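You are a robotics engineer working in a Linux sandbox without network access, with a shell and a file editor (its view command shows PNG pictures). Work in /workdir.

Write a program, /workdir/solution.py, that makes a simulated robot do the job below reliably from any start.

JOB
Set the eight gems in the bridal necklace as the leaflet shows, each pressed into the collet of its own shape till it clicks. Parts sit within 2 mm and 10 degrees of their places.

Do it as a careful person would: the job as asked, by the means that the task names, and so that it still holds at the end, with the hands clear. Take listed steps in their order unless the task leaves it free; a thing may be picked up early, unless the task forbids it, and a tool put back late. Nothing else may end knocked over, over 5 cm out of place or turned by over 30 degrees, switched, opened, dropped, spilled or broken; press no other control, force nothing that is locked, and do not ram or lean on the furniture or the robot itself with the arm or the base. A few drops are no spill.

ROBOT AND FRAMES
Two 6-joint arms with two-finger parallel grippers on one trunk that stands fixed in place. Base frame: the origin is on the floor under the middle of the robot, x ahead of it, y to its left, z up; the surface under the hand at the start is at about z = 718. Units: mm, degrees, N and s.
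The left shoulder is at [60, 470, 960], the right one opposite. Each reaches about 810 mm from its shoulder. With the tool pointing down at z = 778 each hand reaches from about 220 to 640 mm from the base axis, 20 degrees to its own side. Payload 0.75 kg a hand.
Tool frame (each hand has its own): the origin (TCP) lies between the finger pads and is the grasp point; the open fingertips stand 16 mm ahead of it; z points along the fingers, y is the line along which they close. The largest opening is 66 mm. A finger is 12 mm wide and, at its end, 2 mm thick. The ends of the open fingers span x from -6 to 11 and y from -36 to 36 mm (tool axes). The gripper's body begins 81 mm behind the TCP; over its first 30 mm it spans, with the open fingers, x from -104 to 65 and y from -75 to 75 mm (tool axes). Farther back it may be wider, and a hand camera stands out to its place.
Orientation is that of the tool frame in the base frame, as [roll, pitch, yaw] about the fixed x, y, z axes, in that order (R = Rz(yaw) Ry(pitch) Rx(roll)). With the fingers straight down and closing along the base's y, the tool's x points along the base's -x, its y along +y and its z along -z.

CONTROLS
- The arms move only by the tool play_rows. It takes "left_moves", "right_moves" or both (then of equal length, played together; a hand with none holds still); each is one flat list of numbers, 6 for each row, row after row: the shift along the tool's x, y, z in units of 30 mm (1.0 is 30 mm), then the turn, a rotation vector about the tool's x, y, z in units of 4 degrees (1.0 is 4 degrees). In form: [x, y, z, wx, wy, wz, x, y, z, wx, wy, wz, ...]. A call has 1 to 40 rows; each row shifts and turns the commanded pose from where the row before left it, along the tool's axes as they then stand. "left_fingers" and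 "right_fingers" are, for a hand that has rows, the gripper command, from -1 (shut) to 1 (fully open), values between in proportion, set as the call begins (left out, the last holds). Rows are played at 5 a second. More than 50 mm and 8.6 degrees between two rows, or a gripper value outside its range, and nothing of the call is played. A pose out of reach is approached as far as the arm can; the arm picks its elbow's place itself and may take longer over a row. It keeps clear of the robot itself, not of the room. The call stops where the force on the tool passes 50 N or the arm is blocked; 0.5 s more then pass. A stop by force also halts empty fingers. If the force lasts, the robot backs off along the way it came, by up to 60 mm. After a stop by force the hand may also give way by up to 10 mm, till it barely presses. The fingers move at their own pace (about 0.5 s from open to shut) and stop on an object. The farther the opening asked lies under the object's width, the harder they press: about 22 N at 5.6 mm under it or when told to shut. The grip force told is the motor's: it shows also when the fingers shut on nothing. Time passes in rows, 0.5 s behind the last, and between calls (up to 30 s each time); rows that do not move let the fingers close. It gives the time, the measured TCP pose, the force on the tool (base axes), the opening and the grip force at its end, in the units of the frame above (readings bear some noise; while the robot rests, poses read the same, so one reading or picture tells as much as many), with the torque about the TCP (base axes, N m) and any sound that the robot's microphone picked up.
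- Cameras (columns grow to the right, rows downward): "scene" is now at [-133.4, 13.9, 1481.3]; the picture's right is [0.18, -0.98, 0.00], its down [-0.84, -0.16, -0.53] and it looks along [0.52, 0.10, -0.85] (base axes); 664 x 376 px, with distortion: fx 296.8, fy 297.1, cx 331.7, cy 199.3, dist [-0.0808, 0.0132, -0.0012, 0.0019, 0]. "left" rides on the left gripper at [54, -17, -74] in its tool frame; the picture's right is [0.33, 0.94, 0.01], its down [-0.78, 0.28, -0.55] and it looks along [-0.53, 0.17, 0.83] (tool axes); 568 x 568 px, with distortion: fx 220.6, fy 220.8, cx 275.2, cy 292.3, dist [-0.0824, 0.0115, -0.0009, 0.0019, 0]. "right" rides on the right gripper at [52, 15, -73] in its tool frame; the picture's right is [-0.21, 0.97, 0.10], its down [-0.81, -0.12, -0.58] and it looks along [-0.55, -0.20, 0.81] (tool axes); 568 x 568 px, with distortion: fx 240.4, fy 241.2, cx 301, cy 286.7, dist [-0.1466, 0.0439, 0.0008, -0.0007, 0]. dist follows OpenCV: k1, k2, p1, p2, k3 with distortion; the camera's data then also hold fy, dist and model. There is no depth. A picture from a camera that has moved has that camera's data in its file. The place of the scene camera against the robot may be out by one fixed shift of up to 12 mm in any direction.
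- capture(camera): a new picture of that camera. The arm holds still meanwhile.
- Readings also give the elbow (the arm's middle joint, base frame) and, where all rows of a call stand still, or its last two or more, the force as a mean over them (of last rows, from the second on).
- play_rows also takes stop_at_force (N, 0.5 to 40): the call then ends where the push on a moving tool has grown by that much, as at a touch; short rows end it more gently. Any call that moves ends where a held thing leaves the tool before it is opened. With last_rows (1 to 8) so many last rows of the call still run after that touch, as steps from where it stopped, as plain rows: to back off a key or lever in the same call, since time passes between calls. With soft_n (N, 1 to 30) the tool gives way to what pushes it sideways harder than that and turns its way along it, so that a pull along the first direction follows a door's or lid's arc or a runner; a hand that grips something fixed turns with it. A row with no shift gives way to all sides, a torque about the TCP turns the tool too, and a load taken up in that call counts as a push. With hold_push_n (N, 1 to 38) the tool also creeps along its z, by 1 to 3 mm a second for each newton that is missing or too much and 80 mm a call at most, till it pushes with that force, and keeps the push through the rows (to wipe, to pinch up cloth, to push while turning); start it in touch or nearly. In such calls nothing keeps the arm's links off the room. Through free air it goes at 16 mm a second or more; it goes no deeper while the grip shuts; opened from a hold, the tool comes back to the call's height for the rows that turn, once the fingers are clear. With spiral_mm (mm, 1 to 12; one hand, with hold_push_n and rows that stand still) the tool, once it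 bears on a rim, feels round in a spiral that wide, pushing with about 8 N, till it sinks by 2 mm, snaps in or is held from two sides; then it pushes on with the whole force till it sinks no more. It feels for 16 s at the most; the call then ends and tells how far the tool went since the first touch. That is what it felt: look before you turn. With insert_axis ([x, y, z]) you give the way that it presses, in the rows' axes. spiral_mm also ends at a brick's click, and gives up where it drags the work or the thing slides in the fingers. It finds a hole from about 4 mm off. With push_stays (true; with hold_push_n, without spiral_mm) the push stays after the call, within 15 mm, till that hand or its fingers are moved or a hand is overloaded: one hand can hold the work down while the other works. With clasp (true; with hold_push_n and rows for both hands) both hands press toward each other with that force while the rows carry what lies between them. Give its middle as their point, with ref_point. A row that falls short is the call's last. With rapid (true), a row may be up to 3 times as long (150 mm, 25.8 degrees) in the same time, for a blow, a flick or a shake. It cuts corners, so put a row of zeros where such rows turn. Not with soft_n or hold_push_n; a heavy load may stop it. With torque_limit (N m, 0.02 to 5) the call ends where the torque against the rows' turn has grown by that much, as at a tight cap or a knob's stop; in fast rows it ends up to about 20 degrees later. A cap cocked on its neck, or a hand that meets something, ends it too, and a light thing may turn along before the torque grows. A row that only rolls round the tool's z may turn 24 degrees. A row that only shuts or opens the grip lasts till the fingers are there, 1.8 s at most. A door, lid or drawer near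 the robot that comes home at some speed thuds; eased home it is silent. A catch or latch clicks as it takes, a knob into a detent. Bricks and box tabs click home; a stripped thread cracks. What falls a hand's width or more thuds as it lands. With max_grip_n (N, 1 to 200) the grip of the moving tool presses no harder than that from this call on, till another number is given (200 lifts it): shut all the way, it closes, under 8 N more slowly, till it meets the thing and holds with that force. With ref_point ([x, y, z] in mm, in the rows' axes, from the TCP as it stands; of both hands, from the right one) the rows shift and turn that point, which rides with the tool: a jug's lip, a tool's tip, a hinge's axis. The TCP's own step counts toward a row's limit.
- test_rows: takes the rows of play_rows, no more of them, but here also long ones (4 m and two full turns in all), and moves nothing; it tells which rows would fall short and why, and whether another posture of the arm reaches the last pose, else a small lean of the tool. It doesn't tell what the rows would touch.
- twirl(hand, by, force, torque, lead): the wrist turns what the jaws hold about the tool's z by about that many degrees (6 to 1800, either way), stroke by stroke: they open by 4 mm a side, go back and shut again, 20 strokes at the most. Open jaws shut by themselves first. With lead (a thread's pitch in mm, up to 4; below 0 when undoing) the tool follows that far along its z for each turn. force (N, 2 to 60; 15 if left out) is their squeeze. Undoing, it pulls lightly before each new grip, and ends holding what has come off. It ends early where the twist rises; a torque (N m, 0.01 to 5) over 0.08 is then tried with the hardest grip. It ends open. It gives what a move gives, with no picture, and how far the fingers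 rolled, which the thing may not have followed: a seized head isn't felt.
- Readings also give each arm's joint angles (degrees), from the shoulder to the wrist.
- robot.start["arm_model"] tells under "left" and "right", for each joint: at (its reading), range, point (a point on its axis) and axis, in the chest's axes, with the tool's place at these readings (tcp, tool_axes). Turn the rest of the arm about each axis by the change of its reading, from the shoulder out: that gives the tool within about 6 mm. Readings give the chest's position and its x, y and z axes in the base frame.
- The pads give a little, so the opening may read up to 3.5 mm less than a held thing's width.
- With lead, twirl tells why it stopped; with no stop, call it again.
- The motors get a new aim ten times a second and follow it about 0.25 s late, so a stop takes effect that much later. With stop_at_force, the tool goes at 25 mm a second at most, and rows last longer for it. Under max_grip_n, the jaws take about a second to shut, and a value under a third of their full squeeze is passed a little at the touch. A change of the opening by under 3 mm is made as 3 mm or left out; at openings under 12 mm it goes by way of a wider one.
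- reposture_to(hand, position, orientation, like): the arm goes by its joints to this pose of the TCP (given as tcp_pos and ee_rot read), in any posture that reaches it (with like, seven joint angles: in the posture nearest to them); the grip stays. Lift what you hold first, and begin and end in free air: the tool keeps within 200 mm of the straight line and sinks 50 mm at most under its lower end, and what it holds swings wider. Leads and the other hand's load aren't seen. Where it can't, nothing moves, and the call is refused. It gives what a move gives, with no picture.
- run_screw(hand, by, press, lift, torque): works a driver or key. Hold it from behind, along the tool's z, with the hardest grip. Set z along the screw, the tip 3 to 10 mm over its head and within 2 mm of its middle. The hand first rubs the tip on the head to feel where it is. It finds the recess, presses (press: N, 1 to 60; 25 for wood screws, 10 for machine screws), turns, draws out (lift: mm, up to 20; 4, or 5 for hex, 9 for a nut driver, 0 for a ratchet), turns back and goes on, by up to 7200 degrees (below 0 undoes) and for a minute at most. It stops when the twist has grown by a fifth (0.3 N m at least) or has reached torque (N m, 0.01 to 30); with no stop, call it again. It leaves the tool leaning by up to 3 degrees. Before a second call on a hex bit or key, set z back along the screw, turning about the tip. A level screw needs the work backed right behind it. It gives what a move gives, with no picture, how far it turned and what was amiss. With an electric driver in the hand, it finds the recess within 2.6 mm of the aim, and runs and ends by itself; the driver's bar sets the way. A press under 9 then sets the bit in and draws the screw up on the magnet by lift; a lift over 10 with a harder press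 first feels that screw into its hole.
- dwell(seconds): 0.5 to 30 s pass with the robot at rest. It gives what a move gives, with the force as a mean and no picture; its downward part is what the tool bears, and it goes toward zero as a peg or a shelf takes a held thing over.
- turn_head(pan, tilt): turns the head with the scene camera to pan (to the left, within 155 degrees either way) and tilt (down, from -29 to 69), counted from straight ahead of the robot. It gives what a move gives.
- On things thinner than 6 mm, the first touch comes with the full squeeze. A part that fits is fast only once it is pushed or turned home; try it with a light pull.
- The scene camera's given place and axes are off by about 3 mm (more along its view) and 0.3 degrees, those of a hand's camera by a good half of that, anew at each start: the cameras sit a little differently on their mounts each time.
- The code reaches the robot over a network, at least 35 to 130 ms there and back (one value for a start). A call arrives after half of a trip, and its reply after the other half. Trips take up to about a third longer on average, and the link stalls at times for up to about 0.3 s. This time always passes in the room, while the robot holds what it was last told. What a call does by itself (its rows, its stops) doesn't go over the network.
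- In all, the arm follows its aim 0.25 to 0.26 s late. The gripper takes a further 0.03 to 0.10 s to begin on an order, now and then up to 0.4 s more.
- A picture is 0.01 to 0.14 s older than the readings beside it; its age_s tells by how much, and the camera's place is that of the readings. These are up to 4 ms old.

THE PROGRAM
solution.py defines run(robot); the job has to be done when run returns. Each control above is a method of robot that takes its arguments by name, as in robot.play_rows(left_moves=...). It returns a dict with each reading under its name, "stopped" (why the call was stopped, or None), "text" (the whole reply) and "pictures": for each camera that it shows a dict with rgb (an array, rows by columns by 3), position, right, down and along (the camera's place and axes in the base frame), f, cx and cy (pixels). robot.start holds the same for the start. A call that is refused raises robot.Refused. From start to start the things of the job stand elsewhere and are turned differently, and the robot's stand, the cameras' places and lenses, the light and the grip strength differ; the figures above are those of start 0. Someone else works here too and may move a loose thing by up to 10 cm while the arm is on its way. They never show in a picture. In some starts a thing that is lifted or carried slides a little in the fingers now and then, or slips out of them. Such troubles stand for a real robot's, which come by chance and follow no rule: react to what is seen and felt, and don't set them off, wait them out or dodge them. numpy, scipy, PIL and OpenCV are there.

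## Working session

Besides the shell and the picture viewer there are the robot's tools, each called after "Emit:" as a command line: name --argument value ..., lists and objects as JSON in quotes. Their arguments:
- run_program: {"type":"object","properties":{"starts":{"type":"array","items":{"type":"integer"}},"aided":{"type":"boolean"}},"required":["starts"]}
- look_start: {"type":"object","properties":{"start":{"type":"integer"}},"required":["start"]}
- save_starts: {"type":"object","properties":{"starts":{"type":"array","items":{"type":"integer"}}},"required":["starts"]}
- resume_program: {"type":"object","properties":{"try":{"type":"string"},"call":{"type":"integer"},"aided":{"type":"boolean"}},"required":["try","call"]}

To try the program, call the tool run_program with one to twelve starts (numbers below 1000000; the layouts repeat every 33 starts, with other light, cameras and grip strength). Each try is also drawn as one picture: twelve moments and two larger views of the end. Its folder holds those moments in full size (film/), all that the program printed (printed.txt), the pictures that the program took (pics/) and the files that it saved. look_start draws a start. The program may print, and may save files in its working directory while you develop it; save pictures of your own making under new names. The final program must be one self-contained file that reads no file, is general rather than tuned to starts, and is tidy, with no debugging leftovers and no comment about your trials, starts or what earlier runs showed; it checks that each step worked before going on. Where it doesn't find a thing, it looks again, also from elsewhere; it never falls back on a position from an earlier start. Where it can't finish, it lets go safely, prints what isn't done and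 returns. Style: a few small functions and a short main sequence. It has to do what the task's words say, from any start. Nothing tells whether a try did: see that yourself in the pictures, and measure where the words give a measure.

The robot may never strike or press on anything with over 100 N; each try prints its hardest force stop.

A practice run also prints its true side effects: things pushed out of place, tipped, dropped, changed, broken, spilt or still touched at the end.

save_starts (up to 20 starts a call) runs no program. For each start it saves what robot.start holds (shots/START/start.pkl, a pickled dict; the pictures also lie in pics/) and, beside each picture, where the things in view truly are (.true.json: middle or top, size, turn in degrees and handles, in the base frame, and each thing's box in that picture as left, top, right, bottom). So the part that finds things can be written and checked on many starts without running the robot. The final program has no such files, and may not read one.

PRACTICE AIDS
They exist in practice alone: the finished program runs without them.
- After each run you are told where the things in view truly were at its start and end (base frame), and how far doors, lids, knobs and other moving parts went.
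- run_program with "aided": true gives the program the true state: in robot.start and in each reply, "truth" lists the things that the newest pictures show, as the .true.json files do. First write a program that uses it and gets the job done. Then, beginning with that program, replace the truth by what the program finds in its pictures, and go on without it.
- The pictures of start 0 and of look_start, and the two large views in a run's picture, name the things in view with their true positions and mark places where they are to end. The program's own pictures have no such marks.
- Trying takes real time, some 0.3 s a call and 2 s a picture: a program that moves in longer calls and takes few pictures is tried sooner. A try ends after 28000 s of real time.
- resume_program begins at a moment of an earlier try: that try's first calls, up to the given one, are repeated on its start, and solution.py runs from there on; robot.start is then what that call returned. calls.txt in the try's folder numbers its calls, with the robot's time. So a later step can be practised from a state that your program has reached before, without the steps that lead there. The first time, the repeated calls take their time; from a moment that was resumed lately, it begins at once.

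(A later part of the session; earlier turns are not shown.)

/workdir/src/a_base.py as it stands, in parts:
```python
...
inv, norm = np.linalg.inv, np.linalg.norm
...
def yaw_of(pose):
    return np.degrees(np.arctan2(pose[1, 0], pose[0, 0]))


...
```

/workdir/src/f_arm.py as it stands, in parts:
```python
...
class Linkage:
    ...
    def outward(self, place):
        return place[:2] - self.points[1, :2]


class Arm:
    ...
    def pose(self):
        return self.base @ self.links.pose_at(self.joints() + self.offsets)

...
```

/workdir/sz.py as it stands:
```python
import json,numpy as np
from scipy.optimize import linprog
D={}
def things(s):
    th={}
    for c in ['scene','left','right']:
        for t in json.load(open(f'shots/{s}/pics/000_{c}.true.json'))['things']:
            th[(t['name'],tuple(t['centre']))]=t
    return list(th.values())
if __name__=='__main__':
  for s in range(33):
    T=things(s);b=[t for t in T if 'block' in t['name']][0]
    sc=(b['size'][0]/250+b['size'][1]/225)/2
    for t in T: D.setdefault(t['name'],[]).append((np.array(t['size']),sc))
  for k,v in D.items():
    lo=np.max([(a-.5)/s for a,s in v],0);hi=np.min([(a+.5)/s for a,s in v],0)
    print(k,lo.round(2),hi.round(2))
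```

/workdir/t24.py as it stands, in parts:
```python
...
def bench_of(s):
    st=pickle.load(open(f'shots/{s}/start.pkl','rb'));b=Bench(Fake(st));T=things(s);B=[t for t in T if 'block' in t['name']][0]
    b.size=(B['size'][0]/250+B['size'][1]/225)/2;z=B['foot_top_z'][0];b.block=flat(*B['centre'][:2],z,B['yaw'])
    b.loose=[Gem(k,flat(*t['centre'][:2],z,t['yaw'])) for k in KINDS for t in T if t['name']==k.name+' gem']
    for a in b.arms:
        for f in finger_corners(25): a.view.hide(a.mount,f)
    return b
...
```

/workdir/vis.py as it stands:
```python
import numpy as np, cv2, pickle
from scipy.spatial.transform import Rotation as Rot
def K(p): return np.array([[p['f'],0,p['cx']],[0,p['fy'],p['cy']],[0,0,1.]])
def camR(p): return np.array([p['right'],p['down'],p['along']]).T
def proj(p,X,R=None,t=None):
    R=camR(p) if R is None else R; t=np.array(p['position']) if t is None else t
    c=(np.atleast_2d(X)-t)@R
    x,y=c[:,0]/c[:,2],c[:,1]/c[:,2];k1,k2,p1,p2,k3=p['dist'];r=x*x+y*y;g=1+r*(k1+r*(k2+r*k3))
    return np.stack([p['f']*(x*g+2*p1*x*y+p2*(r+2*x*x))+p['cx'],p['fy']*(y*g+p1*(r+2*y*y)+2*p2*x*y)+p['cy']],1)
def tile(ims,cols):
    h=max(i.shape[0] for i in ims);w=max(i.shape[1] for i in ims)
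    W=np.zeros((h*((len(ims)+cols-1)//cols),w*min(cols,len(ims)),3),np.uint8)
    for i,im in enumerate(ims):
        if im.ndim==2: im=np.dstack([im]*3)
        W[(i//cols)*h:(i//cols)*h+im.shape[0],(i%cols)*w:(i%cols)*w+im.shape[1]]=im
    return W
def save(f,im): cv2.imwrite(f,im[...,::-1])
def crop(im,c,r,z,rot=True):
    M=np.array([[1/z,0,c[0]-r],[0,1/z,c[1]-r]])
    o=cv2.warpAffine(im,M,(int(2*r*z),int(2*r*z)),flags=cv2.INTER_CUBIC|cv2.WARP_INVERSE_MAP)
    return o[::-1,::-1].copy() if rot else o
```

```bash
cd /workdir && cat src/f_arm.py src/g_bench.py
```

```text
# ---------------------------------------------------------------- an arm

JOINTS = [0, 1, 3, 4, 5, 6]  # waist, shoulder, elbow, forearm roll, wrist pitch, wrist roll
SLACK = np.array([0.15, 0.2, 0.42, 0.22, 0.28, 0.2])  # by how much friction makes each joint trail
SLACK_PER_MM = np.array([0, 0.0013, 0, 0, 0, 0])  # of reach
LOWEST, HIGHEST = np.array([-170, -100, 14, -100, 8, -174]), np.array([170, 69.8, 175, 100, 124, 174])
RUN_UP = np.array([0.25, 0.2, 0.4, 0.4, 0.4, 0.4])
STIFFNESS = np.array([5000, 4800, 5300, 4000, 6000, 4000])  # N mm per degree


def angle_about(axis, a, b):
    return np.degrees(np.arctan2(np.linalg.det([axis, a, b]), a @ b - (a @ axis) * (b @ axis)))


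class Linkage:
    """The kinematics of one arm."""

    def __init__(self, start, side):
        model = start["arm_model"][side]
        chest = frame(start["chest position"], np.transpose(start["chest axes"]))
        self.first, points, axes = (np.array(model[key], float)[JOINTS] for key in ("at", "point", "axis"))
        self.points, self.axes = apply(chest, points), unit(axes) @ chest[:3, :3].T
        self.first_pose = chest @ frame(model["tcp"], Rotation.from_matrix(model["tool_axes"]).inv().as_matrix())

    def pose_at(self, joints):
        pose = np.eye(4)
        for turn, point in zip(rot(self.axes * (joints - self.first)[:, None]), self.points):
            pose = pose @ frame(point - turn @ point, turn)
        return pose @ self.first_pose

    def joints_for(self, pose):
        """Joint angles with the elbow up; the elbow comes out straight for a pose out of reach."""
        axes, (shoulder, elbow, wrist) = self.axes, self.points[[1, 2, 4]]
        motion = pose @ inv(self.first_pose)
        upper, fore, goal = elbow - shoulder, wrist - elbow, apply(motion, wrist) - shoulder
        turn = np.zeros(6)
        turn[0] = angle_about(axes[0], upper + fore, goal)
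        bend = (goal @ goal - upper @ upper - fore @ fore) / (2 * norm(upper) * norm(fore))
        turn[2] = np.degrees(np.arccos(np.clip(bend, -1, 1))) - angle_about(axes[2], upper, fore)
        waist, bent = rot(axes[0] * turn[0]), rot(axes[2] * turn[2])
        turn[1] = angle_about(axes[1], upper + bent @ fore, waist.T @ goal)
        rest = (waist @ rot(axes[1] * turn[1]) @ bent).T @ motion[:3, :3]
        pitch, last = angle_about(axes[4], axes[3], axes[5]), rest @ axes[5]
        turn[4] = np.sign(pitch) * np.degrees(np.arccos(np.clip(axes[3] @ last, -1, 1))) - pitch
        pitched = rot(axes[4] * turn[4])
        turn[3] = angle_about(axes[3], pitched @ axes[5], last)
        turn[5] = angle_about(axes[5], axes[4], (rot(axes[3] * turn[3]) @ pitched).T @ rest @ axes[4])
        return wrap(self.first + turn)

    def outward(self, place):
        return place[:2] - self.points[1, :2]


class Arm:
    """One arm with its camera. Its poses are the readings put right by what it has seen."""

    def __init__(self, robot, side):
        self.robot, self.side, self.reply = robot, side, robot.start
        self.links = Linkage(robot.start, side)
        self.told = self.aimed = self.links.first  # the last command, with and without the slack
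        self.sense = np.zeros(6)  # the way each joint last turned
        self.sag = np.zeros(6)
        self.base, self.offsets, self.sightings = np.eye(4), np.zeros(6), []
        self.view = View(robot.start["pictures"][side])
        self.mount = inv(self.view.read) @ self.read_pose()
        self.white = np.ones(3, np.float32)
        self.clicked = False

    def reading(self, name):
        return np.array(self.reply[f"{self.side}_{name}"], float)

    def read_pose(self):
        axes = Rotation.from_euler("xyz", self.reading("ee_rot"), degrees=True).as_matrix()
        return frame(self.reading("tcp_pos"), axes)

    def joints(self):
        return self.links.joints_for(self.read_pose())

    def pose(self):
        return self.base @ self.links.pose_at(self.joints() + self.offsets)

    def joints_for(self, pose):
        return self.links.joints_for(inv(self.base) @ pose) - self.offsets

    def is_at(self, pose):
        """Takes note of where the tool truly is, and learns by how much each joint's reading is off."""
        def misfit(x):
            errors = [inv(seen) @ flat(*x[6:]) @ self.links.pose_at(joints + x[:6]) for joints, seen in self.sightings]
            return np.ravel([[error[:3, 3], 4 * rotvec(error)] for error in errors])

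        joints = self.joints()
        self.sightings = [old for old in self.sightings if norm(old[0] - joints) > 10] + [(joints, pose)]
        self.offsets = robust_fit(misfit, [4] * 6 + [8, 8, 8, 0.5], 1.5, [*self.offsets, 0, 0, 0, 0])[:6]
        self.base = pose @ inv(self.links.pose_at(joints + self.offsets))

    def listen(self, reply):
        self.clicked |= bool(re.search("heard:.*(snap|click)", reply["text"]))
        return reply

    def send(self, commands, gap=None):
        """Plays joint commands as rows; gap is the opening to ask of the fingers."""
        poses = [self.links.pose_at(joints) for joints in [self.told, *commands]]
        steps = [inv(a) @ b for a, b in zip(poses, poses[1:])]
        call = {f"{self.side}_moves": np.ravel([[s[:3, 3] / 30, rotvec(s) / 4] for s in steps]).tolist()}
        if gap is not None:
            call[f"{self.side}_fingers"] = float(np.clip(gap / 33 - 1, -1, 1))
        self.reply = self.listen(self.robot.play_rows(**call))
        self.told = commands[-1]
        if self.reply["stopped"]:
            self.told = self.aimed = self.joints()
            self.sense = self.sag = np.zeros(6)
            raise Trouble(f"the {self.side} arm stopped: {self.reply['stopped']}")

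    def follow(self, path, gap=None, trust=0.0):
        """Moves through joint angles, allowing for friction and sag; trust: how much to learn of the sag."""
        if np.any(path[-1] - self.sag < LOWEST) or np.any(path[-1] - self.sag > HIGHEST):
            raise Trouble(f"a pose is out of the {self.side} arm's reach")
        commands = []
        for joints in np.array(path) - self.sag:
            self.sense = np.clip(self.sense + (joints - self.aimed) / 0.1, -1, 1)
            self.aimed = joints
            reach = norm(self.links.outward(self.links.pose_at(joints)[:3, 3]))
            commands.append(joints + self.sense * (SLACK + SLACK_PER_MM * reach))
        for first in range(0, len(commands), 40):
            self.send(commands[first:first + 40], gap)
        self.sag = self.sag + trust * (self.joints() - path[-1])

    def move(self, *poses, gap=None, step=28):
        """Goes through the poses, the joints turning evenly and the height changing evenly between them."""
        path = [self.aimed + self.sag]
        for pose in poses:
            start, end = path[-1], self.joints_for(pose)
            rough = [self.links.pose_at(joints) for joints in np.linspace(start, end, 9)]
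            pace = max(max(norm(b[:3, 3] - a[:3, 3]) / step, norm(rotvec(inv(a) @ b)) / 6)
                       for a, b in zip(rough, rough[1:]))
            for share in np.linspace(0, 1, int(8 * pace) + 2)[1:]:
                between = self.links.pose_at(start + share * (end - start))
                between[2, 3] = rough[0][2, 3] + share * (rough[-1][2, 3] - rough[0][2, 3])
                path.append(self.links.joints_for(between))
        self.follow(path[1:], gap, trust=1)

    def settle(self, pose, within, tries=4):
        """Comes down onto a pose with the same run-up in every joint, till the reading agrees."""
        goal, above = self.joints_for(pose), self.joints_for(raised(pose, 3))
        back = above - RUN_UP * np.sign(goal - above + 0.01)
        for _ in range(tries):
            here = self.pose()
            start = self.joints_for(raised(here, max(pose[2, 3] + 3 - here[2, 3], 0)))
            self.follow([start, start, (start + back) / 2, back, back, (back + above) / 2, above, goal], trust=0.6)
            note("      settle", self.pose()[:3, 3] - pose[:3, 3])  #DEV
            if norm(self.pose()[:3, 3] - pose[:3, 3]) < within:
                break

    def sink(self, depth):
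        """Lowers the aim; gives how far the tool stays above it."""
        aim = self.links.pose_at(self.aimed + self.sag)
        self.follow([self.links.joints_for(raised(aim, -d)) for d in np.linspace(0, depth, int(depth / 4) + 2)[1:]])
        return self.read_pose()[2, 3] - aim[2, 3] + depth

    def touch_down(self, distance):
        """Goes down till the tool rests lightly on something that is about this far below it."""
        for depth in (distance + 3, 2, 2, 2, 2, 2):
            if self.sink(depth) > 2.4:
                return
        raise Trouble("felt nothing under the hand")

    def press(self, most):
        """Winds up the joints' springs to press straight down, harder till it clicks; then relaxes."""
        heights = [self.links.pose_at(self.joints() + step)[2, 3] for step in 0.01 * np.eye(7, 6)]
        per_newton = np.degrees(heights[6] - np.array(heights[:6])) / 0.01 / STIFFNESS
        start, force = self.told, 0
        while not self.clicked and self.reading("force")[2] < most - 2 and force < 1.5 * most:
            force += min(7, most - self.reading("force")[2])
            self.send(np.linspace(self.told, np.minimum(start + force * per_newton, HIGHEST), 3)[[1, 2, 2]])
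            note("    push", round(force), self.reading("force"), self.pose()[:3, 3], self.clicked)  #DEV
        self.send(np.linspace(self.told, start, 5)[1:])

    def holds(self):
        return self.reading("finger_gap") > 8 and self.reading("finger_force") > 5

    def grip(self, gap):
        self.send([self.told] * 3, gap)

    def look(self):
        view = View(self.listen(self.robot.capture(camera=self.side))["pictures"][self.side])
        view.rgb /= self.white
        view.place = self.pose() @ inv(self.mount)
        view.n, view.mount, view.white = self.robot.n, self.mount, self.white  #DEV
        self.view = view
        for finger in finger_corners(self.reading("finger_gap")):
            view.hide(self.mount, finger[:12], 2)
            view.hide(self.mount, finger[8:], 4)
        return view


# ---------------------------------------------------------------- the map of the bench

TABLE_Z = 718  # roughly; the block tells it exactly
WORK_AREA = flat(450, 0, TABLE_Z)


class Gem:
    def __init__(self, kind, pose):
        self.kind, self.pose = kind, pose
        self.grasp = None  # the tool's pose in the gem's axes


class Bench:
    """What is known of the work: the block's pose, the parts' size and where the gems are."""

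    def __init__(self, robot):
        self.arms = [Arm(robot, "left"), Arm(robot, "right")]
        self.busy = list(self.arms)
        self.size, self.block = 1.0, WORK_AREA
        self.loose, self.filled = [], []

    def in_view(self, view, pose):
        return scaled(inv(view.place) @ pose, 1 / self.size)

    def in_room(self, view, pose):
        return view.place @ scaled(pose, self.size)

    def on_block(self, x, y, z, yaw=0):
        return self.block @ scaled(flat(x, y, z, yaw), self.size)

    def block_place(self, points):
        return apply(inv(self.block), points) / self.size

    def is_on_block(self, pose):
        return pose[2, 3] > self.block[2, 3] + 15

    def open_seats(self, kind):
        return [seat for seat in kind.seats if seat not in self.filled]

    def set_gems(self):
        return [Gem(kind, self.on_block(*seat, PLATE_Z)) for kind in KINDS for seat in kind.seats
                if seat in self.filled]

    def make_way(self, arm=None):
        """Parks every arm but this one."""
        for other in self.busy:
            if other is not arm:
                here = other.pose()
                rest = frame((230, 370 if other.side == "left" else -370, TABLE_Z + 230), DOWN)
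                other.move(raised(here, max(TABLE_Z + 90 - here[2, 3], 0)), rest)
        self.busy = [arm] if arm else []

    def look(self, arm):
        """A picture. Where the block shows in it, that corrects the arm's pose, or the block's if it was moved."""
        view = arm.look()
        free = view.free.copy()
        for gem in self.loose + self.set_gems():
            view.hide(self.in_view(view, gem.pose), gem_corners(gem.kind), 4)
        guess = self.in_view(view, self.block)
        before = arm.pose()  #DEV
        for shift, turn in [(25, 6), (120, 30)] * int(view.shows(guess, PEARLS).mean() > 0.15):
            seen = see_block(view, guess, shift, turn)
            if seen is not None and norm(rotvec(inv(guess) @ seen)[:2]) < 2 + 10 / (1 + len(arm.sightings)) ** 2:
                self.block_seen(arm, view, seen)
                break
        view.free = free
        note("    look", view.n, arm.side, f"pearls {view.shows(guess, PEARLS).mean():.2f} ag {getattr(view, 'agreeing', 0):.2f}", view.has_block, (arm.pose() - before)[:3, 3].round(1), rotvec(arm.pose() @ inv(before)).round(1))  #DEV
        return view

    def block_seen(self, arm, view, seen):
        found = self.in_room(view, seen)
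        if norm(found[:2, 3] - self.block[:2, 3]) > 15 and len(arm.sightings) > 2:
            self.block = flat(*found[:2, 3], self.block[2, 3], yaw_of(found))
            note("   BLOCK MOVED", self.block[:3, 3])  #DEV
        view.place, view.has_block = self.block @ inv(scaled(seen, self.size)), True
        arm.is_at(view.place @ arm.mount)


def overlook(bench, arm, x, y, height):
    """Points the hand at a place on the table, leaning as far as the reach demands."""
    bench.make_way(arm)
    out = np.r_[unit(arm.links.outward(np.array([x, y]))), 0]
    across = np.cross(out, (0, 0, 1))
    for back in range(0, 400, 10):
        pose = frame((x, y, TABLE_Z + height) - back * out, rot(across * min(back / 3, 30)) @ DOWN)
        if arm.joints_for(pose)[2] > 50:
            break
    arm.move(pose, gap=40)


def calibrate_camera(arm, views):
    """Finds the camera's colour cast from the table and its true mounting from the fingertips."""
    steps = np.arange(-200, 200, 8)
    table = [view.from_above(inv(view.place) @ WORK_AREA, steps * 0.7, steps * 1.2, 0) for view in views]
    table = np.concatenate([colours[valid] for colours, valid in table]) + 1
    arm.white = np.median((table / table[:, 1:2])[table[:, 2] >= np.percentile(table[:, 2], 70)], 0)
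    darkness = -np.max([view.rgb[..., 1] for view in views], 0)
    tips = [finger[:8] for finger in finger_corners(arm.reading("finger_gap"))]
    views[0].free[:] = 1
    old = arm.mount  #DEV
    arm.mount, _ = fit_outline(views[0], darkness, tips, arm.mount, (5, 5, 5, 0.3, 0.3, 0.3), (12, 8, 5, 3, 2.5), 4)
    note("mount", arm.side, (inv(old) @ arm.mount)[:3, 3], round(_, 2), arm.white)  #DEV


def block_sightings(bench, views):
    """The views that agree on where the block is, each with the block's pose in it."""
    for first in views:
        seen = see_block(first, bench.in_view(first, WORK_AREA), 210, 180)
        if seen is not None:
            block = bench.in_room(first, seen)
            found = [(view, see_block(view, bench.in_view(view, block), 70, 18)) for view in views]
            found = [(view, pose) for view, pose in found if pose is not None]
            if len(found) > len(views) / 2:
                return found
    return []


def find_block(bench):
    """Places the block so that the camera places it implies match the arms' readings."""
    views = {arm: [] for arm in bench.arms}
    for places in ([(400, 130), (530, 30)], [(330, 0), (560, 200)]):
        for arm, sign in zip(bench.arms, (1, -1)):
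            for x, y in places:
                overlook(bench, arm, x, sign * y, 270)
                views[arm].append(arm.look())
        found = block_sightings(bench, sum(views.values(), []))
        if found:
            break
    else:
        raise Trouble("the necklace is not to be seen")

    def misfit(x):
        return np.ravel([apply(flat(*x[:4]), x[4] * inv(seen)[:3, 3]) - view.place[:3, 3] for view, seen in found])

    rough = bench.in_room(*found[0])
    *place, bench.size = least_squares(misfit, [*rough[:3, 3], yaw_of(rough), 1]).x
    bench.block = flat(*place)
    note("block", np.array(place), bench.size, len(found), misfit([*place, bench.size]))  #DEV
    for arm in bench.arms:
        calibrate_camera(arm, views[arm])


def likeness_on(bench, view, level, colour, reach):
    """Like gem_likeness, but of the table beside the block or of the block's top, as the level is."""
    free = view.free.copy()
    view.hide(bench.in_view(view, bench.block), np.r_[at_height(BLOCK, 0), at_height(BLOCK, VELVET_Z - 2)], 2)
    if bench.is_on_block(level):
        view.free = free - view.free
    for gem in bench.set_gems():
        view.hide(bench.in_view(view, gem.pose), gem_corners(gem.kind))
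    result = gem_likeness(view, bench.in_view(view, level), colour, reach)
    view.free = free
    return result


def see_gem_near(bench, view, kind, level, reach, height_doubt):
    """The share of its outline that agrees and the pose of a gem that stands near the origin of a level."""
    places = peaks(likeness_on(bench, view, level, kind.colour, reach)[0], 0.2)[:2] + [np.zeros(2)]
    fits = [see_gem(view, kind, bench.in_view(view, level) @ flat(*place), height_doubt) for place in places]
    pose, agreeing = max(fits, key=lambda fit: fit[1])
    shot(view, kind, pose, f"{agreeing:.2f}")  #DEV
    return agreeing, bench.in_room(view, pose)


def gems_in(bench, views, colour):
    """The gems of one colour that the views show, each with a measure of sureness, the surest first."""
    found = []
    for height, reach in ((0, 480), (VELVET_Z, 110)):
        level = bench.on_block(0, 0, height)
        grids = [likeness_on(bench, view, level, colour, reach) for view in views]
        votes = sum(valid * (ndimage.maximum_filter(score, 7) - 0.35) for score, valid in grids)
        votes = ndimage.gaussian_filter(votes, 1.5)
        for x, y in peaks(votes, 0.3):
            cell = int(y + reach) // 2, int(x + reach) // 2
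            seen = [view for view, (score, valid) in zip(views, grids) if valid[cell]]
            sharp = [(view.focal[0] / norm(view.place[:3, 3] - bench.on_block(x, y, 0)[:3, 3])) ** 2 for view in seen]
            options = []
            for kind in (kind for kind in KINDS if kind.colour == colour):
                shares, poses = zip(*(see_gem_near(bench, view, kind, bench.on_block(x, y, height), 10, 1) for view in seen))
                best = poses[np.argmax(np.power(shares, 4) * sharp * [1 + 2 * view.has_block for view in seen])]
                options.append((np.average(shares, weights=sharp), Gem(kind, flat(*best[:2, 3], level[2, 3], yaw_of(best)))))
            agreeing, gem = max(options, key=lambda option: option[0])
            gem.info = (votes[cell], agreeing, len(seen), height)  #DEV
            found.append((votes[cell] * agreeing, gem))
    return sorted(found, key=lambda entry: -entry[0])


def survey(bench):
    """Maps the loose gems from views round the block, and from further ones while any is in doubt."""
    views = []
    for shift, aside in ((0, 160), (45, 80), (-45, 230)):
        for arm, sign in zip(bench.arms, (1, -1)):
            for ahead in (50, 140, -50, -150):
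                overlook(bench, arm, *bench.block[:2, 3] + (ahead + shift, sign * aside), 210)
                views.append(bench.look(arm))
        found = [entry for colour in ("red", "green", "white") for entry in gems_in(bench, views, colour)]
        for sure, gem in found: note("  gem", gem.kind.name, gem.pose[:3, 3].round(), round(yaw_of(gem.pose)), np.array(gem.info))  #DEV
        found = [entry for kind in KINDS
                 for entry in [entry for entry in found if entry[1].kind is kind][:len(bench.open_seats(kind))]]
        bench.loose = [gem for sureness, gem in found if sureness > 0.4]
        if len(bench.loose) + len(bench.filled) == len(HOLES):
            return
```

```bash
cd /workdir && cat src/h_plan.py src/i_work.py
```

```text
# ---------------------------------------------------------------- planning

# A hold is a way to have a gem in the hand: across which of its directions, and how the hand leans.
Hold = namedtuple("Hold", "arm grip lean")
# A goal is where a hold puts the gem: in a collet, or (seat None) on the velvet to be taken anew.
Goal = namedtuple("Goal", "cost place seat")

LEANS = (-40, -34, -28, -21, -14, -7, 0, 10, 20, 28, 34, 40)
RESTS = [(0, 45), (-60, -80), (60, -80), (-92, -62), (92, -62)]  # bare velvet
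REGRIP_COST = 3
CARRY = 58  # height of the fingertips over the table on their way


def grasp_of(bench, kind, grip, lean):
    """The tool's pose in the axes of the gem that it holds."""
    tilt = np.sin(np.radians(lean))
    return (flat(*np.multiply(kind.waist, bench.size), 4.5 + 1.5 * abs(tilt), grip - 90)
            @ frame((-5 * tilt, 0, 0), rot((0, lean, 0)) @ DOWN) @ frame(-TIP))


def width_of(bench, kind, grasp):
    return np.ptp(kind.outline @ grasp[:2, 1]) * bench.size


def lifted(bench, pose):
    return raised(pose, max(bench.block[2, 3] + CARRY - apply(pose, TIP)[2], 0))


def clearance(bench, tool, gap, others):
    """How far the hand stays from the other gems, the block, the table and what stands behind the work."""
    fingers = [np.linspace(finger[:-4], finger[4:], 7).reshape(-1, 3) for finger in finger_corners(gap)]
    camera = box((45, 75), (-35, 35), [-68])
    points = apply(tool, np.concatenate([*fingers, HOUSING, camera]))
    heights = points[:, 2] - bench.block[2, 3]
    gaps = [heights[-12:].min() - (45 if bench.is_on_block(tool @ frame(TIP)) else 8)]
    if not bench.is_on_block(tool @ frame(TIP)):
        outside = abs(bench.block_place(points)) - (*BLOCK[0], VELVET_Z)
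        outside[-12:] -= (10, 10, 14)
        gaps.append(outside.max(1).min())
    for gem in others:
        near = apply(inv(gem.pose), points)
        gaps.append(np.maximum(norm(near[:, :2], axis=1) - norm(gem.kind.outline, axis=1).max(), near[:, 2] - 12).min())
    back = max(apply(tool, TIP)[0] + 35, bench.block[0, 3] + 125)
    return min(*gaps, (back + 0.5 * heights - points[:, 0]).min() / 3 + 6)


def strain(bench, arm, tool, gap, others):
    """The cost of working at a pose: near the joints' ends, in a tight place, or blind to the necklace."""
    cost, pressing = 0, np.array([0, 4, 0, 0, 0, 0]) * bench.is_on_block(tool @ frame(TIP))
    for joints in (arm.joints_for(tool) + pressing, arm.joints_for(lifted(bench, tool))):
        spare = np.minimum(joints - LOWEST, HIGHEST - joints) / (20, 12, 36, 60, 30, 25)
        if spare.min() < 0.08:
            return np.inf
        cost += 4 * (np.maximum(1 - spare, 0) ** 2).sum() + joints[1] / 300
    room = clearance(bench, tool, gap, others)
    if room < -1:
        return np.inf
    if bench.is_on_block(tool @ frame(TIP)):
        shown = arm.view.shows(scaled(arm.mount @ inv(tool) @ bench.block, 1 / bench.size), GOLD_EDGES[::4, [0, 1, 4]])
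        cost += 40 * max(0.5 - shown.mean(), 0) ** 2
    return cost + 0.12 * max(7 - room, 0) ** 2


def best_turn(bench, kind, hold, pose, others):
    """The least cost of a hold on a gem at a pose, and the turn by the gem's symmetry that gives it."""
    grasp = grasp_of(bench, kind, hold.grip, hold.lean)
    gap = width_of(bench, kind, grasp) + 9
    awkward = (hold.lean / (30 if hold.lean > 0 else 22)) ** 2 + gap / 50
    return min((awkward + strain(bench, hold.arm, pose @ flat(0, 0, 0, turn) @ grasp, gap, others), turn)
               for turn in range(0, 360, kind.repeat))


def plan(bench, gem, by_way_of_velvet=False):
    """The cheapest way to take a gem toward a collet: its cost, the hold, the turn to take it at, the goal."""
    kind, others = gem.kind, [other for other in bench.loose + bench.set_gems() if other is not gem]
    holds = [Hold(*hold) for hold in itertools.product(bench.arms, kind.grips, LEANS)]

    def costs(pose):
        near = [other for other in others if norm(other.pose[:2, 3] - pose[:2, 3]) < 110]
        return [best_turn(bench, kind, hold, pose, near) for hold in holds]

    def improved(goals, table, place, seat, onward):
        *place, yaw = place
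        return [min(goal, Goal(cost + onward, (*place, yaw + turn), seat), key=lambda goal: goal.cost)
                for goal, (cost, turn) in zip(goals, table)]

    def cheapest(table, goals):
        return min(((cost + goal.cost, hold, turn, goal) for hold, (cost, turn), goal in zip(holds, table, goals)),
                   key=lambda way: way[0])

    taking = costs(gem.pose)
    goals = nowhere = [Goal(np.inf, None, None)] * len(holds)
    for seat in bench.open_seats(kind):
        goals = improved(goals, costs(bench.on_block(*seat, PLATE_Z)), (*seat, PLATE_Z, 0), seat, 0)
    if by_way_of_velvet or cheapest(taking, goals)[0] > REGRIP_COST:
        rests = {(*rest, VELVET_Z, yaw): costs(bench.on_block(*rest, VELVET_Z, yaw))
                 for rest in RESTS for yaw in range(0, kind.repeat, 30)}
        for last in (False, True):
            onward = {place: REGRIP_COST + cheapest(table, goals)[0] for place, table in rests.items()}
            goals = nowhere if last and by_way_of_velvet else goals
            for place, table in rests.items():
                goals = improved(goals, table, place, None, onward[place])
    return cheapest(taking, goals)


# ---------------------------------------------------------------- the work

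def tip_height(arm):
    return apply(arm.pose(), np.concatenate(finger_corners(arm.reading("finger_gap"))))[:, 2].min()


def hover(bench, arm, pose, gap=None):
    """Rises and goes to the carrying height over a pose; a parked arm comes from above."""
    parked = arm not in bench.busy
    bench.make_way(arm)
    here, there = lifted(bench, arm.pose()), lifted(bench, pose)
    arm.move(here, *[raised(there, 30)] * parked, there, gap=gap)


def measure_size(bench):
    """Finds the parts' exact size from how far the velvet looks while the fingertips rest on it."""
    ways = [(arm, bench.on_block(*rest, VELVET_Z, yaw) @ frame(axes=DOWN) @ frame(-TIP))
            for arm in bench.arms for rest in RESTS for yaw in range(0, 360, 30)]
    ways = [(arm, pose @ frame(TIP, rot((0, lean, 0))) @ frame(-TIP), abs(lean) / 20)
            for arm, pose in ways for lean in LEANS]
    arm, pose, _ = min(ways, key=lambda way: strain(bench, way[0], way[1], 0, bench.loose) + way[2])
    hover(bench, arm, pose, gap=0)
    bench.look(arm)
    arm.move(raised(pose, 6))
    arm.touch_down(tip_height(arm) - apply(pose, TIP)[2])
    view = bench.look(arm)
    ratio = (view.place[2, 3] - tip_height(arm)) / (view.place[2, 3] - apply(pose, TIP)[2])
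    note("size", arm.side, bench.size, bench.size * ratio, arm.reading("force"))  #DEV
    if not view.has_block or abs(ratio - 1) > 0.06:
        raise Trouble("could not measure the necklace")
    bench.size *= ratio
    hover(bench, arm, pose)


def find_again(bench, view, gem, reach, height_doubt):
    """Corrects a loose gem's pose from a picture, or strikes it off the map if it is gone."""
    agreeing, pose = see_gem_near(bench, view, gem.kind, gem.pose, reach, 0.3 if view.has_block else height_doubt)
    turn = wrap(yaw_of(pose) - yaw_of(gem.pose), gem.kind.repeat)
    note("    found", view.n, f"{agreeing:.2f}", pose[:3, 3] - gem.pose[:3, 3], round(turn, 1))  #DEV
    if agreeing < 0.5:
        bench.loose.remove(gem)
        raise Trouble(f"the {gem.kind.name} gem is not where it was")
    gem.pose = flat(*pose[:2, 3], gem.pose[2, 3], yaw_of(gem.pose) + turn)


def approach(bench, gem):
    """Brings an open hand over a gem; gives the arm and where its hold takes the gem."""
    for _ in range(3):
        cost, hold, turn, goal = plan(bench, gem, bench.block_place(gem.pose[:3, 3])[2] > VELVET_Z + 1)
        if cost == np.inf:
            raise Trouble(f"there is no way to take the {gem.kind.name} gem")
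        note("  plan", gem.kind.name, round(cost, 1), hold.arm.side, hold.grip, hold.lean, turn, goal.place)  #DEV
        gem.pose = before = gem.pose @ flat(0, 0, 0, turn)
        gem.grasp = grasp_of(bench, gem.kind, hold.grip, hold.lean)
        hover(bench, hold.arm, gem.pose @ gem.grasp, width_of(bench, gem.kind, gem.grasp) + 10)
        find_again(bench, bench.look(hold.arm), gem, 24, 2)
        change = inv(before) @ gem.pose
        if norm(change[:3, 3]) < 10 and abs(yaw_of(change)) < 10:
            break
    return hold.arm, goal


def see_held(bench, arm, gem, doubt=1.0):
    """Looks at the gem between the fingers and corrects its pose and its grasp."""
    if not arm.holds():
        raise Trouble(f"the {gem.kind.name} gem has slipped out")
    gem.pose = arm.pose() @ inv(gem.grasp)
    view = bench.look(arm)
    guess = scaled(arm.mount @ inv(gem.grasp), 1 / bench.size)
    pose, agreeing = fit_outline(view, tinted(view, gem.kind.colour), [gem_corners(gem.kind)], guess,
                                 (doubt, doubt, 0.1, 0.3, 0.3, 4 * doubt), (6, 4, 3, 2, 2), 0.25)
    d = inv(guess) @ pose  #DEV
    note("    held", view.n, f"{agreeing:.2f}", d[:2, 3], rotvec(d).round(1)[2], arm.reading("finger_gap"))  #DEV
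    shot(view, gem.kind, pose, f"h{agreeing:.2f}")  #DEV
    gem.pose = bench.in_room(view, pose)
    gem.grasp = inv(gem.pose) @ arm.pose()


def let_go(arm):
    arm.grip(arm.reading("finger_gap") + 8)
    arm.move(raised(arm.pose(), 6), raised(arm.pose(), 18), step=8)


def pick(bench, arm, gem):
    """Takes the gem that the hand hovers over. On the table, a light touch tells the height."""
    arm.move(raised(gem.pose @ gem.grasp, 16), step=15)
    find_again(bench, bench.look(arm), gem, 10, 2)
    if not bench.is_on_block(gem.pose):
        arm.settle(raised(gem.pose @ gem.grasp, 10), 2, tries=2)
        arm.touch_down(tip_height(arm) - gem.pose[2, 3])
        error = gem.pose[2, 3] - tip_height(arm)
        note("    touch", round(error, 1), arm.view.has_block, arm.reading("force"))  #DEV
        if abs(error) > 7:
            raise Trouble("the fingers did not come down beside the gem")
        arm.base = raised(arm.base, error)
        find_again(bench, arm.look(), gem, 6, 0.3)
    arm.settle(gem.pose @ gem.grasp, 0.9)
    arm.grip(0)
    width = width_of(bench, gem.kind, gem.grasp)
    note("    grip", round(arm.reading("finger_gap") - width, 1), arm.reading("finger_force"))  #DEV
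    if abs(arm.reading("finger_gap") + 1.3 - width) > 3:
        let_go(arm)
        raise Trouble(f"the fingers did not shut on the {gem.kind.name} gem")
    gem.grasp = inv(gem.pose) @ arm.pose()
    see_held(bench, arm, gem, 3)


def lower(bench, arm, gem, place, depth):
    """Lowers the held gem onto a place that lies this deep in a hollow."""
    for height, within in ((6, 1.5), (2, 0.6)):
        see_held(bench, arm, gem)
        arm.settle(raised(place @ gem.grasp, depth + height), within)
    arm.sink(depth + 3.5)
    see_held(bench, arm, gem)
    d = inv(place) @ gem.pose  #DEV
    note("   down", arm.robot.n, d[:3, 3], rotvec(d).round(1), arm.reading("force"), arm.clicked)  #DEV


def put_down(bench, arm, gem, place):
    hover(bench, arm, place @ gem.grasp)
    lower(bench, arm, gem, place, 0)
    let_go(arm)
    gem.pose = place


def put_aside(bench, arm, gem):
    """Sets the held gem down on the velvet, wherever that is easiest."""
    others = [other for other in bench.loose + bench.set_gems() if other is not gem]
    places = [bench.on_block(*rest, VELVET_Z, yaw) for rest in RESTS for yaw in range(0, 360, 15)]
    put_down(bench, arm, gem, min(places, key=lambda place: strain(bench, arm, place @ gem.grasp, 35, others)))


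def press_home(bench, arm, gem):
    """Presses on the gem's table with the shut fingertips."""
    arm.grip(0)
    bench.look(arm)
    tips = apply(arm.pose(), FINGER[:4])
    lowest = np.average(tips, 0, np.exp(2 * (tips[:, 2].min() - tips[:, 2])))
    top = apply(gem.pose, np.multiply((*gem.kind.waist, GEM_RINGS[-1][0]), bench.size))
    arm.settle(raised(frame(top - lowest) @ arm.pose(), 2), 1)
    arm.touch_down(2)
    note("    top", round(tip_height(arm) - top[2], 1))  #DEV
    arm.press(37)


def seat_gem(bench, arm, gem, place):
    """Puts the held gem into its collet and presses it till it clicks."""
    depth, arm.clicked = (RIM_Z - PLATE_Z) * bench.size, False
    hover(bench, arm, place @ gem.grasp)
    for _ in range(4):
        lower(bench, arm, gem, place, depth)
        if arm.clicked or gem.pose[2, 3] < place[2, 3] + depth - 1.4:
            break
    else:
        raise Trouble(f"the {gem.kind.name} gem does not go into its collet")
    let_go(arm)
    gem.pose = raised(place, 1)
    if not arm.clicked:
        press_home(bench, arm, gem)
    if not arm.clicked:
        raise Trouble(f"the {gem.kind.name} gem did not click")


def move_gem(bench, kind):
    """Takes a gem of this kind to a collet, or to the velvet for another hold."""
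    if len(bench.loose) + len(bench.filled) < len(HOLES):
        survey(bench)
    gems = [gem for gem in bench.loose if gem.kind is kind]
    if not gems:
        raise Trouble(f"no {kind.name} gem is to be seen")
    gem = max(gems, key=lambda gem: gem.pose[2, 3])
    arm, goal = approach(bench, gem)
    try:
        pick(bench, arm, gem)
        if goal.seat is None:
            return put_down(bench, arm, gem, bench.on_block(*goal.place))
        seat_gem(bench, arm, gem, bench.on_block(*goal.place) @ flat(0, 0, 0, 15 * (kind.repeat == 30 and goal.seat[0] > 0)))
    finally:
        if arm.holds():
            put_aside(bench, arm, gem)
    bench.loose.remove(gem)
    bench.filled.append(goal.seat)
    note("SET", kind.name, arm.robot.n, arm.reply["time"])  #DEV


def run(robot):
    robot = Logged(robot)  #DEV
    bench = Bench(robot)
    find_block(bench)
    survey(bench)
    measure_size(bench)
    for kind in KINDS:
        for _ in range(3 * len(kind.seats) + 1):
            try:
                if bench.open_seats(kind):
                    move_gem(bench, kind)
            except Trouble as trouble:
                note("TROUBLE", robot.n, str(trouble)[:150])  #DEV
    bench.make_way()
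    print("set", len(bench.filled))
```

```bash
cd /workdir && ls; ls runs; cat dev/log.py; ls dev; cat lib.py; cat t24.py; cat sh.py; cat cu.py
```

```text
an1.py
an2.py
ba0.py
ba1.py
ba2.py
br.sh
build.py
carve.py
closeups.py
cu.py
dev
ed.py
gemposes.pkl
kin.py
lay.py
lay2.py
lib.py
mont.py
o1.txt
o2.txt
old
par.pkl
pics
poses0.pkl
r2.py
rect0.py
runs
sh.py
shots
solution.py
src
start0
startblock.pkl
sz.py
t1.py
t10.py
t11.py
t12.py
t13.py
t14.py
t15.py
t16.py
t2.py
t20.py
t21.py
t22.py
t23.py
t24.py
t25.py
t3.py
t4.py
t5.py
t6.py
t7.py
t8.py
t9.py
tab.py
tab.txt
velvet.pkl
vis.py
002_start1
004_start0
005_start0
006_start0
007_start0
008_start0
010_start0
011_start5
012_start1
012_start11
012_start2
012_start3
012_start31
012_start34
012_start4
012_start7
013_start100
013_start101
013_start102
013_start103
014_start107
014_start109
014_start113
014_start116
015_start104
015_start116
015_start121
015_start99
016_start104
016_start116
016_start121
016_start99
017_start116
import pickle, time as _time, os
np.set_printoptions(suppress=True, linewidth=200, precision=2)
class Logged:
    def __init__(s, robot):
        s._r = robot; s.start = robot.start; s.Refused = robot.Refused; s.n = 0
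        s.f = open('log.pkl', 'wb'); pickle.dump(('start', {}, robot.start), s.f); s.last = robot.start
    def __getattr__(s, name):
        def call(**kw):
            r = getattr(s._r, name)(**kw); s.n += 1; s.last = r
            pickle.dump((name, kw, r), s.f); s.f.flush()
            return r
        return call

_notes = open('o.txt', 'w') if 'NOLOG' not in globals() else None
def note(*a):
    print(*a, file=_notes, flush=True)
_shots = []
def shot(v, kind, P, text, r=42, z=2.4):
    if norm(P[:3, 3]) > 190: return
    r = 19 * v.focal[0] / P[2, 3]; z = 100 / r
    c = v.pixels(P, np.array([[0, 0, 6.]]))[0]
    im = cv2.warpAffine(np.clip(v.rgb, 0, 255).astype(np.uint8), np.array([[1/z, 0, c[0]-r], [0, 1/z, c[1]-r]]), (200, 200), flags=cv2.INTER_CUBIC | cv2.WARP_INVERSE_MAP)
    for p in (outline_of(v, P, gem_corners(kind), 30)[1] - c + r) * z: cv2.circle(im, tuple((p * 16).round().astype(int).tolist()), 10, (0, 0, 255), -1, cv2.LINE_AA, 4)
    im = im[::-1, ::-1].copy(); cv2.putText(im, f'{v.n} {text}', (3, 14), 0, .45, (255, 255, 0), 1, cv2.LINE_AA)
    with open('shots.pkl', 'ab') as f: pickle.dump((v.n, im), f)
    with open('fits.pkl', 'ab') as f: pickle.dump((v.n, kind.name, P, text, v.mount, v.white), f)
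_run = run
def run(robot):
    import traceback
    try: _run(robot)
    except Exception as e:
        note(traceback.format_exc()); print('EXC', repr(e)[:150])
common.py
exp1.py
exp2.py
exp3.py
exp4.py
exp5.py
log.py
none.py
import glob,pickle,json,time,os,sys
for _f in sorted(glob.glob('/workdir/src/*.py')): exec(compile(open(_f).read(),_f,'exec'))
from vis import tile,save,crop
np.set_printoptions(suppress=True,linewidth=200,precision=2)
def tcp(r,h): return frame(r[h+'_tcp_pos'],Rotation.from_euler('xyz',r[h+'_ee_rot'],degrees=True).as_matrix())
def mkview(pic,r,h):
    v=View(pic);v.tool=inv(v.read)@tcp(r,h)
    for f in finger_corners(r[h+'_finger_gap']): v.hide(v.tool,f,5)
    return v
def draw_gem(v,kind,P,r=42,z=4.5,rgb=None):
    c=v.pixels(P,np.array([[0,0,6.]]))[0];im=crop(np.clip(v.rgb if rgb is None else rgb,0,255).astype(np.uint8),c,r,z,False)
    for p in (outline_of(v,P,gem_corners(kind),36)[1]-c+r)*z: cv2.circle(im,tuple((p*16).round().astype(int)),14,(0,0,255),-1,cv2.LINE_AA,4)
    return im[::-1,::-1].copy()
def label(im,t,y=14): cv2.putText(im,t,(3,y),0,.45,(255,255,0),1,cv2.LINE_AA);return im
def readlog(run):
    f=open(glob.glob(f'/workdir/runs/{run:03d}_*/log.pkl')[0],'rb');L=[]
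    while True:
        try: L.append(pickle.load(f))
        except EOFError: return L
def readdir(d):
    f=open(f'/workdir/runs/{d}/log.pkl','rb');L=[]
    while True:
        try: L.append(pickle.load(f))
        except Exception: return L
class Replay:
    """plays a log back to the program"""
    class Refused(Exception): pass
    def __init__(s,d):
        s.L=readdir(d);s.start=s.last=s.L[0][2];s.n=0
    def __getattr__(s,name):
        def call(**kw):
            s.n+=1;n,k,r=s.L[s.n];assert n==name,(s.n,n,name);s.last=r;return r
        return call
def survey_views(d):
    """bench and localised views of a logged survey"""
    def skip(bench,arm,*a):
        r=arm.robot
        while r.L[r.n+1][0]!='capture': r.n+=1
        arm.reply=r.L[r.n][2]
    g=find_block.__globals__;old=g['overlook'];g['overlook']=skip
    R=Replay(d);b=Bench(R);find_block(b);g['overlook']=old;V=[];R.n=0
    while True:
        nx=[k['camera'] for n,k,r in R.L[R.n+1:] if n=='capture']
        if not nx or len(V)==12: break
        arm=b.arms[nx[0]=='right'];skip(b,arm);V.append(b.look(arm))
    T=list({(t['name'],tuple(t['centre'])):t for n,k,r in R.L[:R.n+1] for t in r.get('truth',[]) if 'gem' in t['name']}.values())
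    return b,V,T
def joint_log(d,side):
    """n, commanded joints, read joints, joint torques (Nm), force"""
    L=readdir(d);K=Linkage(L[0][2],side);P=K.pose_at(K.first);out=[]
    for i,(n,k,r) in enumerate(L):
        if n!='play_rows' or side+'_moves' not in k: continue
        for row in np.reshape(k[side+'_moves'],(-1,6)): P=P@frame(row[:3]*30,rot(row[3:]*4))
        q=K.joints_for(tcp(r,side));T=K.pose_at(q)
        J=np.array([np.r_[np.degrees(K.pose_at(q+s)[:3,3]-T[:3,3])/1000,rotvec(K.pose_at(q+s)@inv(T))]/.01 for s in .01*np.eye(6)])
        out.append((i,K.joints_for(P),q,-J@np.r_[r[side+'_force'],r[side+'_wrist_torque']],np.array(r[side+'_force'])))
        if r['stopped']: break
    return out
def view_at(L,i):
    h=L[i][1]['camera'];last=[r for _,_,r in L[:i] if 'left_force' in r][-1];v=mkview(L[i][2]['pictures'][h],last,h);v.last=last;v.h=h;v.n=i;return v
def draw_block(v,P,z=1):
    im=cv2.resize(np.clip(v.rgb*1.2,0,255).astype(np.uint8),None,fx=z,fy=z,interpolation=cv2.INTER_CUBIC);pts=block_edges(P,True)[0]
    for p in (v.pixels(P,pts)[v.shows(P,pts)]+.5)*z-.5: cv2.circle(im,tuple((p*16).round().astype(int).tolist()),12,(0,255,255),-1,cv2.LINE_AA,4)
    return im[::-1,::-1].copy()
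def true_block(L,i,size):
    t=[t for _,_,r in L[:i+1] for t in r.get('truth',[]) if 'block' in t['name']][-1];return flat(*t['centre'][:2],t['foot_top_z'][0],t['yaw'])
from lib import *
from sz import things
class Fake:
    def __init__(s,st): s.start=st
def bench_of(s):
    st=pickle.load(open(f'shots/{s}/start.pkl','rb'));b=Bench(Fake(st));T=things(s);B=[t for t in T if 'block' in t['name']][0]
    b.size=(B['size'][0]/250+B['size'][1]/225)/2;z=B['foot_top_z'][0];b.block=flat(*B['centre'][:2],z,B['yaw'])
    b.loose=[Gem(k,flat(*t['centre'][:2],z,t['yaw'])) for k in KINDS for t in T if t['name']==k.name+' gem']
    for a in b.arms:
        for f in finger_corners(25): a.view.hide(a.mount,f)
    return b
if __name__=='__main__':
  for s in map(int,sys.argv[1:]):
    b=bench_of(s);out=[];t=time.time()
    for k in KINDS:
        for i in range(8):
            G=[g for g in b.loose if g.kind is k]
            if not G: break
            g=G[0];c,h,turn,goal=plan(b,g)
            out.append(f"{k.name[:2]}{h.arm.side[0].upper()}{h.lean or ''}"+(f":{c:.0f}" if c>4.5 else '')+('' if goal.seat else '>'))
            if c==np.inf: b.loose.remove(g)
            elif goal.seat: b.filled.append(goal.seat);b.loose.remove(g)
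            else: g.pose=b.on_block(*goal.place)
    print(s,f'{time.time()-t:.0f}s',' '.join(out).replace('> ','>'))
import sys,pickle,glob
from vis import *
f=open(glob.glob(f'runs/*{sys.argv[1]}/shots.pkl')[0],'rb');a,b=map(int,sys.argv[2:4]);L=[]
while True:
    try: n,im=pickle.load(f)
    except Exception: break
    if a<=n<=b: L.append(im)
save('pics/m1.png',tile(L[:32],8))
from lib import *
# cu.py RUN n1 n2 ... : fixed crops at the fingertips
L=readdir(os.path.basename(glob.glob(f'runs/*{sys.argv[1]}')[0]));ims=[];N=[]
for a in sys.argv[2:]: N+=range(int(a.split('-')[0]),int(a.split('-')[-1])+1)
for i,(n,k,r) in enumerate(L):
    if 'time' in r: last=r
    if n=='capture' and i in N:
        h=k['camera'];v=mkview(r['pictures'][h],last,h);R=v.focal[0]*.2;c=v.pixels(v.tool,np.array([[3.6,0,15.]]))[0]
        im=crop(r['pictures'][h]['rgb'],c,R,110/R).astype(float);im=255*np.clip(im/np.percentile(im,97),0,1)**.75
        ims.append(label(im.astype(np.uint8),f"{i} g{last[h+'_finger_gap']}"))
save('pics/m1.png',tile(ims[:28],7))
```

View /workdir/start0/pics/000_scene.png

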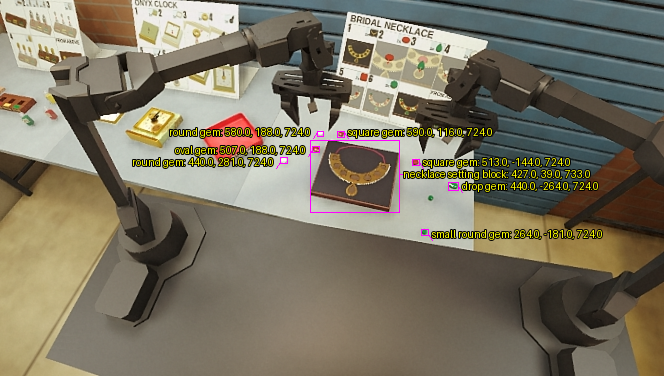

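```bash
cd /workdir && export OMP_NUM_THREADS=1 && cat > t26.py <<'E'
from t24 import *
for s in range(33):
    b=bench_of(s)
    print(s,'blk',b.block[:2,3].round().astype(int),round(yaw_of(b.block)),' '.join(f"{g.kind.name[:2]}({g.pose[0,3]:.0f},{g.pose[1,3]:.0f},{yaw_of(g.pose):.0f};{min(norm(a.links.outward(g.pose[:3,3])) for a in b.arms):.0f})" for g in b.loose if g.pose[0,3]<270 or min(norm(a.links.outward(g.pose[:3,3])) for a in b.arms)>620),len(b.loose))
E
python t26.py
```

```text
0 blk [427  39] -93 sq(590,116,71;637) sm(264,-181,-171;354) 8
1 blk [481 130] -79  7
2 blk [364 -81] -87 sq(500,12,45;635) sm(267,76,88;445) 8
3 blk [443 -86] -67 ov(630,131,100;663) dr(554,91,-20;622) 8
4 blk [451  64] -81 ro(631,46,107;711) 7
5 blk [394 -62] -87 sq(552,-70,-26;634) sm(254,30,26;481) 8
6 blk [459  43] -90 sm(599,133,167;636) 7
7 blk [492 -53] -82  8
8 blk [576 -41] -82 sm(651,158,133;668) 7
9 blk [411 -65] -71 sm(259,-236,70;307) 8
10 blk [496 -46] -78 sq(661,-94,-178;709) sm(659,-211,54;652) 8
11 blk [ 398 -153] -98 ov(523,35,-6;635) 8
12 blk [428 -21] -85 ro(560,76,53;636) sq(579,-64,-116;659) 8
13 blk [501 -36] -111  8
14 blk [451 -39] -85 dr(596,38,-160;688) ro(606,-163,-76;626) ro(608,-59,-74;685) 8
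15 blk [438  91] -104 ro(585,51,-6;672) ro(256,-25,-143;486) sq(239,-229,52;300) sm(610,143,126;640) 8
16 blk [474 -68] -95 sq(630,-119,-153;669) 6
17 blk [423  25] -57 ro(197,163,-126;336) sq(189,292,152;220) sm(594,-132,119;632) 8
18 blk [508  29] -76  7
19 blk [ 426 -130] -100 ov(269,-404,-168;220) dr(521,23,-92;642) 8
20 blk [395 -43] -98  7
21 blk [396  73] -103 sm(221,-63,-28;438) 6
22 blk [394 -94] -104 sm(561,-71,114;640) 8
23 blk [391 112] -75 sm(571,117,130;621) 8
24 blk [ 451 -108] -79  8
25 blk [425  19] -90  8
26 blk [518 -28] -122 ro(640,247,0;621) 8
27 blk [453 -42] -88  8
28 blk [369   5] -96 ro(257,198,-117;336) 8
29 blk [455  75] -82 ro(251,337,54;233) sq(587,-141,85;621) sm(617,-62,70;690) 8
30 blk [370  17] -90 ro(261,276,-70;279) sm(235,39,89;465) 8
31 blk [433 -66] -100 dr(234,-264,-149;270) sq(625,203,174;625) 8
32 blk [466 -61] -39  8
```

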